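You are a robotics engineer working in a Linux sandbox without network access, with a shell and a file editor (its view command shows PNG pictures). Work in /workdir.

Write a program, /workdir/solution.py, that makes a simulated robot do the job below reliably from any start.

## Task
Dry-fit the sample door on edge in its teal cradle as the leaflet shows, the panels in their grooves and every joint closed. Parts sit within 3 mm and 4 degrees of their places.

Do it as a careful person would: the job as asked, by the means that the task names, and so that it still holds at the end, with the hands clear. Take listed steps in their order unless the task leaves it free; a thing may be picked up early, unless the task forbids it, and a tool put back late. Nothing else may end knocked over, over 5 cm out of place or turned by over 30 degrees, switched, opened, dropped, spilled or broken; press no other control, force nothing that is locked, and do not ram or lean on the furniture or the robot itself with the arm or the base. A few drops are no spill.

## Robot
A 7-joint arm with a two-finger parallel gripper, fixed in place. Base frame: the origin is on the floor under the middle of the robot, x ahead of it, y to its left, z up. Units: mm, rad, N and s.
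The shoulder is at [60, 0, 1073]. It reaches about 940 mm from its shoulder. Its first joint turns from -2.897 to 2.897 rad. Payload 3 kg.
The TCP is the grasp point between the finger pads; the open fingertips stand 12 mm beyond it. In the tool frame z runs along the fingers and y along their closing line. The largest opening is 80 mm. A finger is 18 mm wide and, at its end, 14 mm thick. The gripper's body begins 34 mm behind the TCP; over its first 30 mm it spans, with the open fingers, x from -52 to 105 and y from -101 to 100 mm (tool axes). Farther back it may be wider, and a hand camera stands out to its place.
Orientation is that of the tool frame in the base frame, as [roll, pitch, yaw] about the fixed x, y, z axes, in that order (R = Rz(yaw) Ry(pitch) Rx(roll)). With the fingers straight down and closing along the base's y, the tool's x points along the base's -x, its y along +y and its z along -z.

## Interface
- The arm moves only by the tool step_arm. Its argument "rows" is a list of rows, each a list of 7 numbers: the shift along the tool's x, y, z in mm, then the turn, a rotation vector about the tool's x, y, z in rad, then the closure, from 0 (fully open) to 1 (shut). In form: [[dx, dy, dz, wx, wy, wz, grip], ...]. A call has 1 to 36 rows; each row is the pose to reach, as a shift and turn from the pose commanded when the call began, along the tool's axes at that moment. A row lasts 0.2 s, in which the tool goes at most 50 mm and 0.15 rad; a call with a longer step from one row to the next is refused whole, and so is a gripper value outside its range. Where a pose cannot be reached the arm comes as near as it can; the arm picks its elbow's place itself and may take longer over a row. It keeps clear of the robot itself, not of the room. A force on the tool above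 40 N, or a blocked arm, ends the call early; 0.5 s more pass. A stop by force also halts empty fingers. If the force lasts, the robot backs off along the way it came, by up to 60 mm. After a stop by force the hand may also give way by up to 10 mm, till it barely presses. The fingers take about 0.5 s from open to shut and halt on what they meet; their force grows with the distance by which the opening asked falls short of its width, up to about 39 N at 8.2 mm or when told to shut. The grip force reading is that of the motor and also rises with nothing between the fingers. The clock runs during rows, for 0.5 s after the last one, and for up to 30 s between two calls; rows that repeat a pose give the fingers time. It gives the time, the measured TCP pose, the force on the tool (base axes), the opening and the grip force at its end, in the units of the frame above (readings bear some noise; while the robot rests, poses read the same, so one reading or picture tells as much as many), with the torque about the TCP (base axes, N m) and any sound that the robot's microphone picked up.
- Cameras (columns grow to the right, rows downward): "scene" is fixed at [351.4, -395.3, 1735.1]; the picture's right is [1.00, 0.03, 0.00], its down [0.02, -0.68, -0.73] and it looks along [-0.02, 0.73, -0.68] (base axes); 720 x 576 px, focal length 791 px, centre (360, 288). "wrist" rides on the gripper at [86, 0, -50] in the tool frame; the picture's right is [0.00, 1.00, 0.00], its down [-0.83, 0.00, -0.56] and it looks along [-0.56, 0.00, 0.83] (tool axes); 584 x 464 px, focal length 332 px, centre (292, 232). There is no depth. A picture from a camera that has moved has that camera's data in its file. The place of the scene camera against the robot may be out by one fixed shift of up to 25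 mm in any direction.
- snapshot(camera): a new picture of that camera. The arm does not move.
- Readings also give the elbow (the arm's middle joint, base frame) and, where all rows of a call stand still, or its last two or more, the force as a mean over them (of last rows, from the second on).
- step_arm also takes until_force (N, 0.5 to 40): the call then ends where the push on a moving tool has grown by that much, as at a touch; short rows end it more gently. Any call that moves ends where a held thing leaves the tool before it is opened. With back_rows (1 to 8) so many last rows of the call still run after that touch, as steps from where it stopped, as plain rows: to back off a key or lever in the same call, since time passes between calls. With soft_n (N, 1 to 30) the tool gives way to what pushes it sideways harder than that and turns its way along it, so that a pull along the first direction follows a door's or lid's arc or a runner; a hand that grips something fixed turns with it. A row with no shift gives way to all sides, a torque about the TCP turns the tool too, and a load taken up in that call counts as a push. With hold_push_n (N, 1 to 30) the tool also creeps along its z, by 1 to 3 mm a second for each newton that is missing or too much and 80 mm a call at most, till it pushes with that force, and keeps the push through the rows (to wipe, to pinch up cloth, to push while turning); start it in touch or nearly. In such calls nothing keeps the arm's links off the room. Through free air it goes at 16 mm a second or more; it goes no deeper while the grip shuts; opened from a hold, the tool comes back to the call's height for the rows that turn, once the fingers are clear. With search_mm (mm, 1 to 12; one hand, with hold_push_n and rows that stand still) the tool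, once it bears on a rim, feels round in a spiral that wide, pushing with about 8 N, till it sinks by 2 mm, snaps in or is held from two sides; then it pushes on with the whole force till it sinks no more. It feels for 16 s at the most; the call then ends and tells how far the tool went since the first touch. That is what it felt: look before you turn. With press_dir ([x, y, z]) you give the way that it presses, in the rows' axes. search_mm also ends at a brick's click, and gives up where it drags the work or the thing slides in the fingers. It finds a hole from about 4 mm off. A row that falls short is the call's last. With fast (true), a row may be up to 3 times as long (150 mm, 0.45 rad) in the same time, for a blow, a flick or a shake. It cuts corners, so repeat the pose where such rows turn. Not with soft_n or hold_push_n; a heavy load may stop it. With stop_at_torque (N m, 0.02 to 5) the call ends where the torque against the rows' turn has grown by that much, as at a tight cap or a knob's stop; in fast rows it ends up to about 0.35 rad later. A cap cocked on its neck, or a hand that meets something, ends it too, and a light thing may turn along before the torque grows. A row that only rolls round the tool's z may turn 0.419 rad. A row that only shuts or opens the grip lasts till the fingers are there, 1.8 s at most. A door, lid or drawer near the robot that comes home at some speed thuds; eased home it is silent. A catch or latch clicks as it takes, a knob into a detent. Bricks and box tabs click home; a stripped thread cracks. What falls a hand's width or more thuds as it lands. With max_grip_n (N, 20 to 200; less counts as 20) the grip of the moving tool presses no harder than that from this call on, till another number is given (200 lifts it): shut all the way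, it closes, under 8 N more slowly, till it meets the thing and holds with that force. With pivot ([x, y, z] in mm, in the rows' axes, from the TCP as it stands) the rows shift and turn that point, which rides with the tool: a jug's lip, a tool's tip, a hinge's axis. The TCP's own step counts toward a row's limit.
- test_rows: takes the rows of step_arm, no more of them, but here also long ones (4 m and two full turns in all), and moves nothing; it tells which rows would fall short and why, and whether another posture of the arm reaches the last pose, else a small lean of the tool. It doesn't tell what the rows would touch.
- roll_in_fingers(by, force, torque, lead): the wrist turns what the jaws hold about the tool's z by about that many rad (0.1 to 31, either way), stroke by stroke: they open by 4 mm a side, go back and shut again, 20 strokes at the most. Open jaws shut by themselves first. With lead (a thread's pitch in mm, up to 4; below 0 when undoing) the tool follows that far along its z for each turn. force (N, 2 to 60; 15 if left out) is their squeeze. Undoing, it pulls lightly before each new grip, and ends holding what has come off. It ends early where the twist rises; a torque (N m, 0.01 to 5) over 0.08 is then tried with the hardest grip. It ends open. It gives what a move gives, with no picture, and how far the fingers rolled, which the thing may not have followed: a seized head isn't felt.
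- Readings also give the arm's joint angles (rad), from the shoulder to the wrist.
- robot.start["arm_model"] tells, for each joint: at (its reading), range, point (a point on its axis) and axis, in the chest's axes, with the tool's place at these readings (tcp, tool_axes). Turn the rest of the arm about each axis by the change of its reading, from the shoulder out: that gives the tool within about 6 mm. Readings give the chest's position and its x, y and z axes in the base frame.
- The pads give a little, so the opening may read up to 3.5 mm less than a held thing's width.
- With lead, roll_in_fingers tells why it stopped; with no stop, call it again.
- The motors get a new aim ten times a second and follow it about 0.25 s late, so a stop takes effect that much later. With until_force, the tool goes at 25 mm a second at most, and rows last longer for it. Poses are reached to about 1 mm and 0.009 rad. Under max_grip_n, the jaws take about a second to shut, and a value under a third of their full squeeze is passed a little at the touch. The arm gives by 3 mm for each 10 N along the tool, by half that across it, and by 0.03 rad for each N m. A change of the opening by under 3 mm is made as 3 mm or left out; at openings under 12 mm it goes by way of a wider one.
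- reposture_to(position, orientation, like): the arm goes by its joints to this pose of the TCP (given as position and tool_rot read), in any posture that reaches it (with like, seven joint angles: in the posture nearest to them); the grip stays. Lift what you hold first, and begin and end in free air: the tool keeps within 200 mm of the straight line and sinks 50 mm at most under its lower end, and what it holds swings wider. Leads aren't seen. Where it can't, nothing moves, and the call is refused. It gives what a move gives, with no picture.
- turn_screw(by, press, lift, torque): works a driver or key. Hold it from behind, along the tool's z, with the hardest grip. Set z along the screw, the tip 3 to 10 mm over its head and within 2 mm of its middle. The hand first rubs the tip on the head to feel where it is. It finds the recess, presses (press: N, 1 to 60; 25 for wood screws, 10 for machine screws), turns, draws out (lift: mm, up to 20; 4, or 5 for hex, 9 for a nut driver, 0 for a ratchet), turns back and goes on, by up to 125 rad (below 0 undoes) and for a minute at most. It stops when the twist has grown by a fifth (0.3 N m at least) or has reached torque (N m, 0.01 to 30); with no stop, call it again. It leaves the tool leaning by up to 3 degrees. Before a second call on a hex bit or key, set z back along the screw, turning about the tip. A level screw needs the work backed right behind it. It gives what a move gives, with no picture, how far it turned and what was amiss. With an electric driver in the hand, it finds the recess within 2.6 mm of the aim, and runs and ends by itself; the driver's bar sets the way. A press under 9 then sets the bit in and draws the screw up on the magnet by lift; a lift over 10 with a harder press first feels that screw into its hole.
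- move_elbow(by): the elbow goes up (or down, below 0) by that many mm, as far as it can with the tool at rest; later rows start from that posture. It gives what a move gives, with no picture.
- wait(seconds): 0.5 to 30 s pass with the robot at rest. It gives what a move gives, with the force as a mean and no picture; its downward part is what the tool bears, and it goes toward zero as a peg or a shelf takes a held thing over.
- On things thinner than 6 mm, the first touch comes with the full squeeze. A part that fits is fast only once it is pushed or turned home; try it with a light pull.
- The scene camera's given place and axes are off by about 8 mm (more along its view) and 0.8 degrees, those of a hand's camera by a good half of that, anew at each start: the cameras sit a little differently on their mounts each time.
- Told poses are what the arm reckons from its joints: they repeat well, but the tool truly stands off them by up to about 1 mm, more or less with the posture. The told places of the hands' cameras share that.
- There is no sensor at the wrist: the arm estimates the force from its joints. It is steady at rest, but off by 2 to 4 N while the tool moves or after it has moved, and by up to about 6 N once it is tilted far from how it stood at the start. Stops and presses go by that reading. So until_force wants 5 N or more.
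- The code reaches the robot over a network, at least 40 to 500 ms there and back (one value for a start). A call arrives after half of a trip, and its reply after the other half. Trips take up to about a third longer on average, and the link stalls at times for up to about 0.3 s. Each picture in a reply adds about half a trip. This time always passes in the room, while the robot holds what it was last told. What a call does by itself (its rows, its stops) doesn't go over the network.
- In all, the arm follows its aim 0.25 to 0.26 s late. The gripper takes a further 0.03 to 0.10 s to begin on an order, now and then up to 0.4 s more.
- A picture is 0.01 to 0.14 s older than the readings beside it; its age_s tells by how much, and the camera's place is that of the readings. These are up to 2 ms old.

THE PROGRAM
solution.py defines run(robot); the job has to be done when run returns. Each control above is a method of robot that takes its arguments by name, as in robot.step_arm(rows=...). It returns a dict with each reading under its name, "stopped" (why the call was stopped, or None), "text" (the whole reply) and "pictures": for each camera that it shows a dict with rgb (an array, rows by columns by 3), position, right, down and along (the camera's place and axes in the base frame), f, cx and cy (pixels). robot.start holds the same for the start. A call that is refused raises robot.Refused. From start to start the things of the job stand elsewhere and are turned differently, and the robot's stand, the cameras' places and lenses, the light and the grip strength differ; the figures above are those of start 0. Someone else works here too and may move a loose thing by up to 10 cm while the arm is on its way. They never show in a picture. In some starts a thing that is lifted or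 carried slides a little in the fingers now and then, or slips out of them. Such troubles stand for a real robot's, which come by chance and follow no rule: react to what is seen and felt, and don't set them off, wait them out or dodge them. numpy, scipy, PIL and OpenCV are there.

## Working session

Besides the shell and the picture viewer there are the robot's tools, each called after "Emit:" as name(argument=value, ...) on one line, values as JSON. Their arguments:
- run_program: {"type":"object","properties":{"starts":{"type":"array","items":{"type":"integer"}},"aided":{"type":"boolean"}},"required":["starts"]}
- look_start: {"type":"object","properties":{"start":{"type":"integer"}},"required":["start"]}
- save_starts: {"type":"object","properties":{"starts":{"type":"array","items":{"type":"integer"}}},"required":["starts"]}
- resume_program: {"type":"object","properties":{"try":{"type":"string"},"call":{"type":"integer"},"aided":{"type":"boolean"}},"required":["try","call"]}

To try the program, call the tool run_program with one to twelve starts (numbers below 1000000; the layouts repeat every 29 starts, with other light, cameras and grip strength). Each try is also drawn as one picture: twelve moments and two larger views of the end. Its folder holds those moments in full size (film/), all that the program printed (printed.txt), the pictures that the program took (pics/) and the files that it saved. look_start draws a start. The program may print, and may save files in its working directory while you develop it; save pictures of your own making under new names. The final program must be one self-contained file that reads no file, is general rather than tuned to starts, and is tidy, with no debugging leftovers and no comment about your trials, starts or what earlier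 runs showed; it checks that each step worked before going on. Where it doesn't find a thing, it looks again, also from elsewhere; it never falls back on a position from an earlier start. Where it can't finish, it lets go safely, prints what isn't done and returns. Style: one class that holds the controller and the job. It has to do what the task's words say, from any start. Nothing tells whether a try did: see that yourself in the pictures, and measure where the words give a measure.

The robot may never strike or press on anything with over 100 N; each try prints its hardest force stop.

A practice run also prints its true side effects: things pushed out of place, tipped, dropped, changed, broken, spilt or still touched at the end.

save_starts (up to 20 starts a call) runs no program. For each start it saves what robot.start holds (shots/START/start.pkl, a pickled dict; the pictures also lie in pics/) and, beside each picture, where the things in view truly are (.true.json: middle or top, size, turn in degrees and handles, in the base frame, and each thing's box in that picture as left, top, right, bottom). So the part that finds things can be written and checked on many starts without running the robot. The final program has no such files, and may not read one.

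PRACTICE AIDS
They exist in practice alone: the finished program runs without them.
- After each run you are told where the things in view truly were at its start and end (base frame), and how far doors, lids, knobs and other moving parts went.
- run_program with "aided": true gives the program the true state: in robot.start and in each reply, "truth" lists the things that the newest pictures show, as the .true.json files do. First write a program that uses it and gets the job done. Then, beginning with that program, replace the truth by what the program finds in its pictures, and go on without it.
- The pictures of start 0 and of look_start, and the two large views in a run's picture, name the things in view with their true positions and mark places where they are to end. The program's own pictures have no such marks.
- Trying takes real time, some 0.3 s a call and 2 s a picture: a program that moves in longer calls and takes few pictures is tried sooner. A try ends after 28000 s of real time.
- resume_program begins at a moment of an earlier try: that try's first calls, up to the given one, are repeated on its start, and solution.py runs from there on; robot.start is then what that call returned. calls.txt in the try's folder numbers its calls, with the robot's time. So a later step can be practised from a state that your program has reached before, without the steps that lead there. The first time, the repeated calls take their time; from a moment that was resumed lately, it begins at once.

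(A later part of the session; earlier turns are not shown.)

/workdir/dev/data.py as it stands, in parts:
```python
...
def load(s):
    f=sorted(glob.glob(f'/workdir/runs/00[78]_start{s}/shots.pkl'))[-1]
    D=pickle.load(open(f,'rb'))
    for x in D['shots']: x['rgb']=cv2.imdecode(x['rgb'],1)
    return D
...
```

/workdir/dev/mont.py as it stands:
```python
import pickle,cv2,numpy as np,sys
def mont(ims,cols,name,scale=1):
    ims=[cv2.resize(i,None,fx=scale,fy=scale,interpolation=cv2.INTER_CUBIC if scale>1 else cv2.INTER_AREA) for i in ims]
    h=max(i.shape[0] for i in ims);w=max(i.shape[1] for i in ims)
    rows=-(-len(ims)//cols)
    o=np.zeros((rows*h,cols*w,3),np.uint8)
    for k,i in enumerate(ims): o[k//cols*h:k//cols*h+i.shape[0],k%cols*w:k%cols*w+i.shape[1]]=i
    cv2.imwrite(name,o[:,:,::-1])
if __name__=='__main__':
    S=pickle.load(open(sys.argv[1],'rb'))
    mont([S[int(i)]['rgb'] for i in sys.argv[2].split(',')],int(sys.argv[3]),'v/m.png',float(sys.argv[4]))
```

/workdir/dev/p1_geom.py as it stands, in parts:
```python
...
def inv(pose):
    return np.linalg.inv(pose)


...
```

```bash
cd /workdir/dev; cat replay.py tr.py lib.py t8.py; ls ../runs; cat ../tools_truth.py; cat ../runs/011*/log.txt
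```

```text
import sys,os,glob,pickle
os.environ.setdefault('OMP_NUM_THREADS','1')
import numpy as np,cv2
sys.path.insert(0,'/workdir/dev')
from mont import mont
np.set_printoptions(suppress=True,linewidth=200,precision=2)
class Stop(BaseException): pass
def rundir(n):
    return sorted(glob.glob(f'/workdir/runs/{n}*'))[0]
def source(run,new):
    if new: return ''.join(open(f).read() for f in sorted(glob.glob('/workdir/dev/p[0-9]_*.py')))+open('/workdir/dev/tail.py').read()
    return pickle.load(open(rundir(run)+'/rec.pkl','rb'))['source']
def decode(c):
    c=dict(c)
    if c.get('pictures'): c['pictures']={n:dict(p,rgb=cv2.imdecode(p['rgb'],1)) for n,p in c['pictures'].items()}
    return c
class Replay:
    class Refused(Exception): pass
    def __init__(s,run,upto):
        R=pickle.load(open(rundir(run)+'/rec.pkl','rb')); s.start=R['start']; s.calls=R['calls']; s.i=0; s.upto=upto
    def __getattr__(s,name):
        def call(**k):
            if s.i>=min(s.upto,len(s.calls)): raise Stop()
            n,k0,r=s.calls[s.i]
            if n!=name: print('diverged at',s.i+1,n,name); raise Stop()
            s.i+=1; s.G['_N'][0]=s.i
            if isinstance(r,str): raise s.Refused(r)
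            return decode(r)
        return call
def replay(run,upto=10**6,new=True,verbose=False):
    G={'VERBOSE':verbose}; exec(compile(source(run,new),'sol','exec'),G)
    r=Replay(run,upto); r.G=G; f=G['DoorFitter'](r)
    try: f.work()
    except Stop: pass
    return G,f,r
def pics(run,ids,cols=3,scale=1):
    R=pickle.load(open(rundir(run)+'/rec.pkl','rb'))['calls']
    mont([list(decode(R[i-1][2])['pictures'].values())[0]['rgb'] for i in ids],cols,'/workdir/v/m.png',scale)
def view_at(G,f,r,i):
    j=i-1
    while 'position' not in r.calls[j][2] or isinstance(r.calls[j][2],str): j-=1
    f.reading=r.calls[j][2]
    return G['make_view'](decode(r.calls[i-1][2])['pictures']['wrist'],f.frame,f.tool,f.gap,f.mount)
def draw(G,view,things,others=[],sc=1,col=(255,0,255)):
    im=cv2.resize(view.image.clip(0,255).astype(np.uint8),None,fx=sc,fy=sc,interpolation=cv2.INTER_CUBIC)
    for t in things:
        P=G['apply'](t.pose,G['SHAPES'][t.kind].points);u=G['project'](view,P)[~G['hidden'](view,P,things+others)]
        for a in u[G['in_frame'](view,u)]: cv2.circle(im,tuple(np.round(((a+.5)*sc-.5)*8).astype(int)),7,col,-1,cv2.LINE_AA,3)
    return im
if __name__=='__main__':
    if sys.argv[1]=='pics': pics(sys.argv[2],[int(x) for x in sys.argv[3].split(',')],int(sys.argv[4]),float(sys.argv[5]))
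    else: replay(sys.argv[1],int(sys.argv[2]) if len(sys.argv)>2 else 10**6,len(sys.argv)>3,True)
from replay import *
import re
from scipy.spatial.transform import Rotation
run=sys.argv[1]; a=int(sys.argv[2]); b=int(sys.argv[3])
R=pickle.load(open(rundir(run)+'/rec.pkl','rb'))
def things(r):
    t=r.get('truth'); return (t['things'] if isinstance(t,dict) else t) or []
c=[x for call in R['calls'] if not isinstance(call[2],str) for x in things(call[2]) if x['name']=='door cradle'][0]
A=Rotation.from_euler('z',c['yaw'],degrees=True).as_matrix(); O=np.array([*c['centre'][:2],732])
k=lambda p:(np.array(p)-O)@A
for i in range(a,min(b,len(R['calls']))+1):
    n,kw,r=R['calls'][i-1]
    if isinstance(r,str): print(i,n,'REFUSED',r[:100]); continue
    if n=='snapshot':
        print(i,kw['camera'],' '.join(f"{x['name'].replace('door ','')[:3]}{k(x['centre']).round(1)}{(x['yaw']-c['yaw']+180)%360-180:.0f}/{x['tilt']}" for x in things(r) if re.search('stile|rail|panel',x['name']) and (len(sys.argv)>4 or abs(k(x['centre'])[1])<30 or k(x['centre'])[2]>80)))
    else:
        print(i,n[:4],k(r['position']).round(1),'F',(np.array(r['force'])@A).round(1),'T',(np.array(r['torque'])@A),r['finger_gap'],(r['stopped'] or '')[:50],r.get('sound',''), np.round(kw['rows'][-1],1)[:3] if 'rows' in kw else '')
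import sys,os,time,glob
os.environ.setdefault('OMP_NUM_THREADS','1')
sys.path.insert(0,'/workdir/dev')
for f in sorted(glob.glob('/workdir/dev/p[0-9]_*.py')): exec(compile(open(f).read(),f,'exec'))
from data import *
np.set_printoptions(suppress=True,linewidth=200,precision=2)
def draw(view,things,others=[],sc=1,col=(255,0,255)):
    im=cv2.resize(view.image.clip(0,255).astype(np.uint8),None,fx=sc,fy=sc,interpolation=cv2.INTER_CUBIC)
    for t in things:
        P=apply(t.pose,SHAPES[t.kind].points);u=project(view,P)[~hidden(view,P,things+others)]
        for a in u[in_frame(view,u)]: cv2.circle(im,tuple(np.round(((a+.5)*sc-.5)*8).astype(int)),6,col,-1,cv2.LINE_AA,3)
    return im
KIT=body('kit',np.eye(4),FIXED)
def calib(D):
    V=[make_view(x,np.eye(4),x['tool']) for x in D['shots'][:5]]
    m=mount_from_pads(V)
    V=[make_view(x,np.eye(4),x['tool'],80,m) for x in D['shots'][:5]]
    sc,k=find_cradle(V[0],[60,0],732)
    kit=body('kit',k,[20,20,10,.01,.01,3])
    fit(V[:1],[kit],[],[10,7,5,3]);fit(V,[kit],[],[12,9,6])
    fit(V,[kit],[],[6,5,4,3,2,1.5,1.5],True,True)
    W=[make_view(x,kit.pose,inv(kit.pose)@x['tool'],80,V[0].mount) for x in D['shots']]
    for w in W: fit([w],[body('kit',np.eye(4),FIXED)],[],[5,3,2,1.5],True)
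    return kit.pose,W
def truth(D,kit):
    out=[]
    for x in D['truth']:
        if x['name'] in('door stile','end rail','mid rail','door panel'):
            out.append((x['name'],apply(inv(kit),x['centre']),(x['yaw']-np.degrees(np.arctan2(kit[1,0],kit[0,0]))+180)%360-180,x['tilt']))
    return out
def cviews(s):
    D=load(s); c=pickle.load(open(f'/workdir/dev/cache/c{s}.pkl','rb')); k=c['kit']
    W=[make_view(x,k,inv(k)@x['tool'],80,c['mount']) for x in D['shots']]
    for w,e in zip(W,c['err']): w.error=e; w.camera=w.told@e@w.mount
    return D,k,W
from lib import *
LY=pickle.load(open('cache/layouts.pkl','rb'))
TABLE=body('table',np.eye(4))
def feas(kit,arm,q0,part,opts,others,most=60):
    obs=boxes_of(others); opts=sorted(opts,key=lambda o:o.cost); nclear=0; tried=set()
    for o in opts:
        T=part.pose@o.pose
        if not hand_is_clear([T,shift(z=15)@T,shift(z=40)@T,shift(z=80)@T],o.opening,obs).all(): continue
        key=tuple(np.round(T[:3,2]*20))+tuple(np.round(T[:3,0]*20))+tuple(np.round(T[:2,3]/15))
        if key in tried: continue
        tried.add(key)
        for q in postures(arm,kit@T,q0)[:2]:
            q2,ok=solve_joints(arm,kit@shift(z=80)@T,q[None],15,0.1)
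            pts=apply(inv(kit),forward(arm,np.array([q,q2[0]]))[1])
            if ok[0] and joint_room(arm,q2)[0]>0.1 and link_clearance(pts,obs).min()>0: return o,joint_room(arm,q)
    return None,len(tried)
for s in range(29):
    kit,B,L,arm,q0=LY[s]; o=''; t0=time.time()
    for b in B:
        others=[KIT,TABLE,L]+[c for c in B if c is not b]
        if 'rail' in b.kind:
            others=[c for c in others if c.kind!='bottom stile']
            G=flat_grasps(b,(40,30,48,20),(45,50,55,60),(0,))
            o+=f' | {b.kind[:3]}'
            any_=False
            for sg in (1,-1):
                g,r=feas(kit,arm,q0,b,[x for x in G if x.flip[0,0]*sg>0],others)
                o+=f' {g.cost:.1f}/{r:.2f}' if g else f' ---({r})'; any_|=g is not None
            if not any_:
                g,r=feas(kit,arm,q0,b,flat_grasps(b,(0,20,-20,40,-40,50,-50),(90,75,105,60,120,50),(0,-8,8,-16,16)),others)
                o+=f' MOVE {g.cost:.1f}/{r:.2f}' if g else f' NONE({r})'
        elif 'stile' in b.kind or 'pan' in b.kind:
            g,r=feas(kit,arm,q0,b,top_grasps(b),others)
            o+=f' | {b.kind[:3]} '+(f'{g.cost:.1f}' if g else f'---({r})')
    print(s,o,round(time.time()-t0),flush=True)
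002_start1
005_start0
006_start0
007_start19
007_start4
008_start0
008_start10
008_start11
008_start16
008_start2
008_start20
008_start21
008_start24
008_start27
008_start28
008_start5
008_start8
009_start0
010_start0
011_start0
import json,pickle,numpy as np,sys,os
for s in [0]+[int(a) for a in sys.argv[1:]]:
    if not os.path.exists(f'shots/{s}'): continue
    t=json.load(open(f'shots/{s}/pics/000_scene.true.json'))['things']
    t2=json.load(open(f'shots/{s}/pics/000_wrist.true.json'))['things']
    n0=len(t)
    for x in t2:
        if not any(x['centre']==y['centre'] for y in t): t.append(x)
    d=pickle.load(open(f'shots/{s}/start.pkl','rb'))
    c=[x for x in t if x['name'] in('door cradle','sample door kit board')]
    P=[x for x in t if x['name']=='door panel']
    if c: c=c[0]; cc=np.array(c['centre'][:2]); yaw=c['yaw']
    else:
        yaw=P[0]['yaw']; a=np.radians(yaw);R=np.array([[np.cos(a),np.sin(a)],[-np.sin(a),np.cos(a)]])
        cc=np.mean([p['centre'][:2] for p in P],0)-R.T@[310,-5]
    a=np.radians(yaw);R=np.array([[np.cos(a),np.sin(a)],[-np.sin(a),np.cos(a)]])
    sh=R@(np.array([60,0])-cc)
    print(s,n0,len(t),'*' if c else ' ',np.round(cc),yaw,'shoulder in kit',np.round(sh),'tcp',np.round(d['position']),round(d['tool_rot'][2],2),d['chest position'][2],'cam',np.round(d['pictures']['scene']['position']),d['pictures']['scene']['f'],d['pictures']['wrist']['f'])
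    o=''
    for x in t:
        if x['name'] in('door cradle','sample door kit board'): continue
        p=R@(np.array(x['centre'][:2])-cc)
        o+=f" {x['name'].replace('door ','').replace(' rail','')}({p[0]:.0f},{p[1]:.0f},{x['centre'][2]:.0f};{(x['yaw']-yaw+180)%360-180:.0f},{x['tilt']})"
    print('    ',o, set(tuple(x['size']) for x in t) if s==0 or set(tuple(x['size']) for x in t)-S else '')
    if s==0: S=set(tuple(x['size']) for x in t)
10 kit [0.79 5077] [4.4 3.3 0.67 0.49 -0.17 0] [pan[310 -60 64]0.67 pan[311 51 64]0.65 top[0 110 22]0.84 bot[-0 -105 23]0.74 end[-299 -124 10]0.73 mid[-217 -151 10]0.76 end[-420 -35 10]0.73]
10 STEP bottom stile
10 pick bottom stile 0 41 [-0.09 -104.9 22.8 0.51 -0.06 -0.03] [0 0 13.5 180 0 0]
12 refit bottom stile 0.88 [0.55 0.13 0.63 0.03 0.02 0.11]
19 gap 19 38.3 [0.8 -0.2 -0.2]
23 refit bottom stile 0.87 [0 -0.15 -0.35 -0.02 0.06 0.15]
26 refit bottom stile 0.89 [-0 0.01 0.85 0 -0.04 -0.08]
31 lower [0.08 -0.33 1.3] [1.9 -1 0.6] True
36 refit bottom stile 0.85 [-0.66 -0.32 -0.34 -0.27 0.02 -0.01]
36 STEP left end rail
36 pick end rail 0.83 72 [-299.2 -124.4 9.8 54.1 89.9 90.1] [0 6.5 -40 35.2 -35.2 84.9]
38 refit end rail 0.78 [-0.04 0.78 0.03 -0.24 -0.23 -0.41]
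46 gap 45 38.7 [0.3 -0.4 0.5]
51 refit end rail 0.81 [0.23 0.27 0.59 -0.4 0.41 -0.29]
54 refit end rail 0.86 [0.06 -0.47 0.05 -0.32 -0.06 -0.15]
59 lower [0.24 -0.28 0.34] [-0.3 -0.4 2.1] True
65 refit end rail 0.72 [-0.35 0.23 0.13 -0.45 0.16 -0.03]
65 STEP left panel
65 pick panel 0 28 [310.8 50.6 64.1 0.19 -0.07 0.05] [0 0 50.5 180 0 0]
67 refit panel 0.85 [-0.71 -0.68 1 -0.17 0.12 -0.03]
76 gap 6 38.8 [1.5 -0.2 -0.4]
80 refit panel 0.67 [-0.46 -0.53 0.68 -0.34 0.44 0.05]
83 refit panel 0.7 [0.47 0 0.25 0.08 0.08 0.08]
88 lower [-0.21 0.85 2.2] [0 -3.4 7.9] False
90 slide [1.9 0.92 2.1] [2.9 -6.1 9.8] False
91 lower [-1.2 1.2 2.2] [1.3 -2.3 -0.9] True
96 refit panel 0.5 [-0.25 0.07 1.5 -0.6 -0.17 -0.12]
96 pick panel 0 28 [-68.5 1.2 113.2 -0.61 0.06 -0.02] [0 0 50.5 180 0 0]
98 refit panel 0.84 [0.98 -1.1 0.15 0.59 -0.17 -0.1]
107 gap 6 38.9 [0.8 -1.3 -1]
109 slide [1.4 1 3.4] [1.6 -4.4 6.8] False
110 lower [-0.49 0.85 3.3] [1.7 -3.4 -1.1] True
115 refit panel 0.54 [-1.5 0.18 0.2 -0.7 -0.1 -0.12]
115 pick panel 0 28 [-69.5 1 113 -0.63 0.01 0.08] [0 0 50.5 180 0 0]
117 refit panel 0.83 [0.92 -1.1 0.38 0.53 -0.09 0.1]
126 gap 6 38.8 [0.8 -1.4 -2.6]
131 refit panel 0.49 [-0.94 0.26 0.79 -0.63 0.22 -0.06]
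131 pick panel 0 28 [-69.5 0.2 114.1 -0.73 0.14 0.12] [0 0 50.5 180 0 0]
133 refit panel 0.83 [0.7 -0.55 0.36 0.7 0.06 -0.18]
142 gap 6 39.1 [1.9 -0.5 -0.4]
147 refit panel 0.6 [0.39 -0.77 0.68 -0.23 0.06 0]
150 refit panel 0.67 [-0.07 0.01 0.8 0.15 0.07 -0.02]
155 lower [0.6 0.36 7.2] [0.4 -2 0.1] True
157 refit panel 0.7 [0.68 0.08 -0.28 0.05 0.52 -0.04]
162 lower [-0.15 0.29 7.3] [-0.4 -1.2 -1.1] True
164 refit panel 0.69 [-0.3 -0.79 -0.62 -0.41 0.02 0.11]
168 lower [-0.38 0.55 6.7] [0.3 -3.1 0.2] True
170 refit panel 0.65 [1.4 0.26 -0.68 0.07 -1.1 -0.08]
175 lower [0.33 -0.09 5.9] [0.6 -1 -1] True
177 refit panel 0.68 [-0.75 -0.26 -0.49 -0.37 0.22 -0.07]
182 lower [0.07 0.64 4.8] [0.7 -1.3 -1.7] True
184 refit panel 0.68 [1.6 0.31 -1 0.22 -1.2 -0.09]
185 Traceback (most recent call last):
  File "solution.py", line 1094, in run
    try: _run(rec)
         ~~~~^^^^^
  File "solution.py", line 1062, in run
    DoorFitter(robot).work()
    ~~~~~~~~~~~~~~~~~~~~~~^^
  File "solution.py", line 1053, in work
    self.do_step(job)
    ~~~~~~~~~~~~^^^^^
  File "solution.py", line 1038, in do_step
    self.put_in(job, part)
    ~~~~~~~~~~~^^^^^^^^^^^
  File "solution.py", line 1015, in put_in
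    self.seat(shift(x) @ plan.target, low)
    ~~~~~~~~~^^^^^^^^^^^^^^^^^^^^^^^^^^^^^
  File "solution.py", line 965, in seat
    raise Mishap(f"the {self.held.kind} would not go in")
<run_path>.Mishap: the panel would not go in
```

View /workdir/start0/pics/000_scene.png

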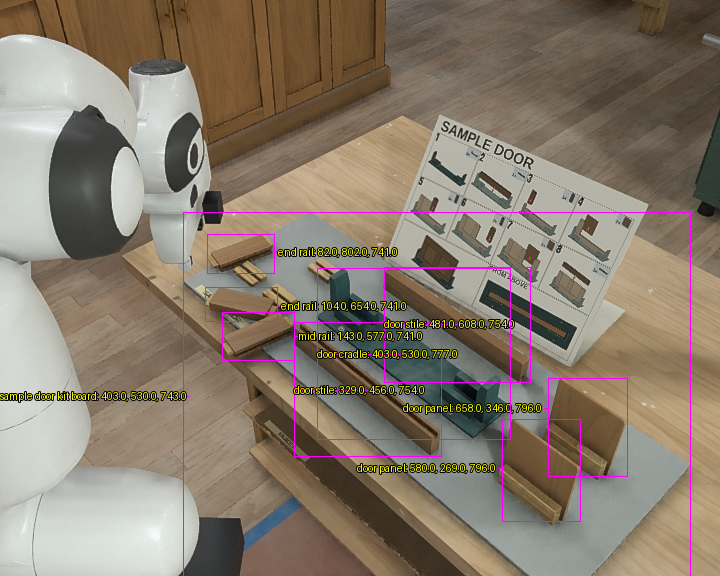

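```bash
cd /workdir/dev; ls ../runs/011_start0 ../runs/011_start0/film; ls ../v; cat t9.py; python - <<'P'
import pickle,numpy as np
np.set_printoptions(suppress=True,linewidth=200,precision=0)
LY=pickle.load(open('cache/layouts.pkl','rb'))
for s in range(29):
    kit,B,L,arm,q0=LY[s]
    sh=np.linalg.inv(kit)@np.r_[arm.points[0],1]
    o=f'{s} sh{sh[:3].round()} '
    for b in B:
        if 'rail' in b.kind:
            ax=b.pose[:3,2]
            o+=f" {b.kind[:3]}{b.pose[:3,3].round()} a{np.degrees(np.arctan2(ax[1],ax[0]))%180:.0f}"
        if b.kind=='bottom stile': o+=f" bot{b.pose[:3,3].round()}"
    print(o)
P
```

```text
../runs/011_start0:
calls.txt
film
film.png
log.txt
pics
printed.txt
rec.pkl
solution.py

../runs/011_start0/film:
00_0s.png
01_35s.png
02_51s.png
03_76s.png
04_93s.png
05_109s.png
06_131s.png
07_156s.png
08_184s.png
09_229s.png
10_247s.png
11_270s.png
cal.pkl
leaf.png
m.png
m2.png
p.pkl
p2.pkl
sc0.png
sc12.png
sc16.png
sc4.png
sc8.png
from lib import *
LY=pickle.load(open('cache/layouts.pkl','rb'))
def top(B,sh=None,label='',extra=[]):
    im=np.full((520,760,3),255,np.uint8)
    f=lambda p:np.c_[(p[:,0]+520)*1.1,(240-p[:,1])*1.1].astype(np.int32)
    for b in sorted(B,key=lambda b:b.pose[2,3]):
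        for c in SHAPES[b.kind].corners:
            P=apply(b.pose,c); col={'kit':(200,200,200) if P[:,2].max()<1 else (90,150,150) if P[:,2].max()<50 else (0,60,60),'mid rail':(200,80,80),'end rail':(200,150,80),'leaflet':(230,230,160)}.get(b.kind,(120,90,60))
            h=cv2.convexHull(f(P)); cv2.fillConvexPoly(im,h,col); cv2.polylines(im,[h],True,(0,0,0),1)
    if sh is not None:
        for r in (750,800,850): cv2.circle(im,tuple(f(sh[None])[0].tolist()),int(r*1.1),(0,0,255),1)
    cv2.putText(im,label,(10,30),0,1,(0,0,0),2)
    return im
if __name__=='__main__':
    ims=[]
    for s in map(int,sys.argv[1:]):
        kit,B,L,arm,q0=LY[s]; sh=apply(inv(kit),arm.points[0])
        ims.append(top([KIT,L]+B,sh,str(s)))
        print(s,sh,[round(np.linalg.norm((b.pose[:3,3]-sh)[:2])) for b in B if 'rail' in b.kind])
    mont(ims,3,'../v/m.png',0.8)
    print(arm.low,arm.high)
0 sh[ 132. -618.  341.]  bot[  -0. -105.   22.] end[-419.  -35.   10.] a78 mid[-217. -151.   10.] a80 end[-299. -124.   10.] a29
1 sh[ 132. -667.  341.]  bot[  26. -133.   22.] end[-265. -116.   10.] a3 mid[-181. -115.   10.] a81 end[-302.    4.   10.] a179
2 sh[ 190. -550.  341.]  bot[ -68. -121.   22.] end[-341. -163.   10.] a104 mid[-328.   78.   10.] a77 end[-432.  -85.   10.] a131
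3 sh[  -2. -568.  341.]  bot[ 55. -88.  22.] end[-211.   96.   12.] a125 mid[-243. -185.    4.] a39 end[-313.  137.   10.] a52
4 sh[ 283. -567.  341.]  bot[  -0. -105.   22.] end[-259. -120.   10.] a21 mid[-336. -148.   10.] a102 end[ -53. -171.    6.] a21
5 sh[ 190. -550.  341.]  bot[  -8. -132.   22.] end[-297. -159.   10.] a53 mid[-377.   -6.   10.] a179 end[-242.   63.   22.] a102
6 sh[ 132. -617.  341.]  bot[  93. -155.   22.] end[-166. -150.   10.] a70 mid[-275. -124.   10.] a152 end[-295.  126.   10.] a40
7 sh[ 240. -550.  341.]  bot[   0. -105.   22.] end[-290.  118.   10.] a177 mid[-263. -124.   10.] a4 end[ -24. -181.    4.] a39
8 sh[  32. -568.  341.]  bot[  -0. -105.   22.] end[-262.   62.   26.] a128 mid[-361. -103.   10.] a2 end[-266.  141.   10.] a123
9 sh[ 190. -600.  341.]  bot[   0. -105.   22.] end[-194.  105.   12.] a96 mid[-339. -170.    8.] a24 end[ -64. -158.   10.] a159
10 sh[ 183. -617.  341.]  bot[   0. -105.   22.] end[-391. -105.   10.] a161 mid[ -87. -175.    6.] a180 end[-202. -166.    8.] a105
11 sh[ 140. -500.  341.]  bot[   0. -105.   22.] end[-422. -134.   10.] a103 mid[-339. -147.   10.] a84 end[  20. -144.   10.] a176
12 sh[ 132. -618.  341.]  bot[  40. -117.   22.] end[-296. -110.   10.] a175 mid[-360. -160.   10.] a163 end[-195. -159.   10.] a76
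13 sh[  90. -600.  341.]  bot[ -24. -114.   22.] end[-205.  115.   10.] a121 mid[-346.   11.   10.] a135 end[-266. -129.   10.] a1
14 sh[ -18. -618.  341.]  bot[  -0. -105.   22.] end[-453. -106.    8.] a116 mid[-148. -155.   10.] a15 end[-365.  124.   10.] a149
15 sh[ 240. -600.  341.]  bot[  57. -142.   22.] end[-152. -183.    4.] a143 mid[-336.  -13.   10.] a1 end[-276. -149.   10.] a144
16 sh[ 133. -567.  341.]  bot[  -0. -105.   22.] end[-351.   88.   10.] a118 mid[-245.  141.   10.] a4 end[-373.  -94.   16.] a0
17 sh[  82. -668.  341.]  bot[ -72. -153.   22.] end[-428. -145.   10.] a56 mid[-299. -163.   10.] a129 end[-346.   10.   10.] a144
18 sh[ 140. -550.  341.]  bot[ 183. -128.   22.] end[-213.   94.   10.] a152 mid[-349.   52.   10.] a90 end[-335. -150.   10.] a149
19 sh[  90. -650.  341.]  bot[ -29. -148.   22.] end[-299.  127.   12.] a123 mid[-389. -136.   10.] a51 end[-392.  -67.   24.] a174
20 sh[ 182. -667.  341.]  bot[ 278. -140.   22.] end[-405. -150.   10.] a122 mid[-350. -141.   10.] a125 end[-242. -146.   10.] a22
21 sh[ 132. -567.  341.]  bot[ 119. -182.   10.] end[-351.   65.   10.] a55 mid[-415. -144.   10.] a116 end[-263.  145.   10.] a83
22 sh[  82. -568.  341.]  bot[  19. -100.   22.] end[-278.  133.   10.] a94 mid[-374.   79.   10.] a85 end[-277. -138.   10.] a28
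23 sh[  83. -517.  341.]  bot[  37. -104.   22.] end[-331.  106.   10.] a18 mid[-424. -125.   10.] a2 end[-422.   23.   10.] a95
24 sh[ 147. -668.  341.]  bot[ 29. -97.  22.] end[-423.  -36.   10.] a91 mid[-333.  -45.   22.] a39 end[-380. -132.   10.] a26
25 sh[  32. -568.  341.]  bot[ -26. -115.   22.] end[-273. -125.   10.] a3 mid[-417. -125.   10.] a166 end[-237.  105.   10.] a169
26 sh[  40. -650.  341.]  bot[ -64. -150.   22.] end[-158.  -87.   10.] a171 mid[-340. -157.   10.] a111 end[-263.  150.   10.] a118
27 sh[  82. -568.  341.]  bot[ -21. -137.   22.] end[-304.  135.   10.] a31 mid[-353. -113.   10.] a176 end[-246. -166.    8.] a104
28 sh[  82. -568.  341.]  bot[ -82. -152.   22.] end[-275.  141.   10.] a121 mid[-374. -126.   10.] a161 end[-261.  -64.   22.] a23
```

```bash
cd /workdir/dev; python replay.py pics 011 12,26,36,38,51,54,65,67,80,83,96,98 4 0.8; ls -la ../v/m.png
```

```text
-rw-r--r-- 1 agent agent 2525362 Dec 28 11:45 ../v/m.png
```

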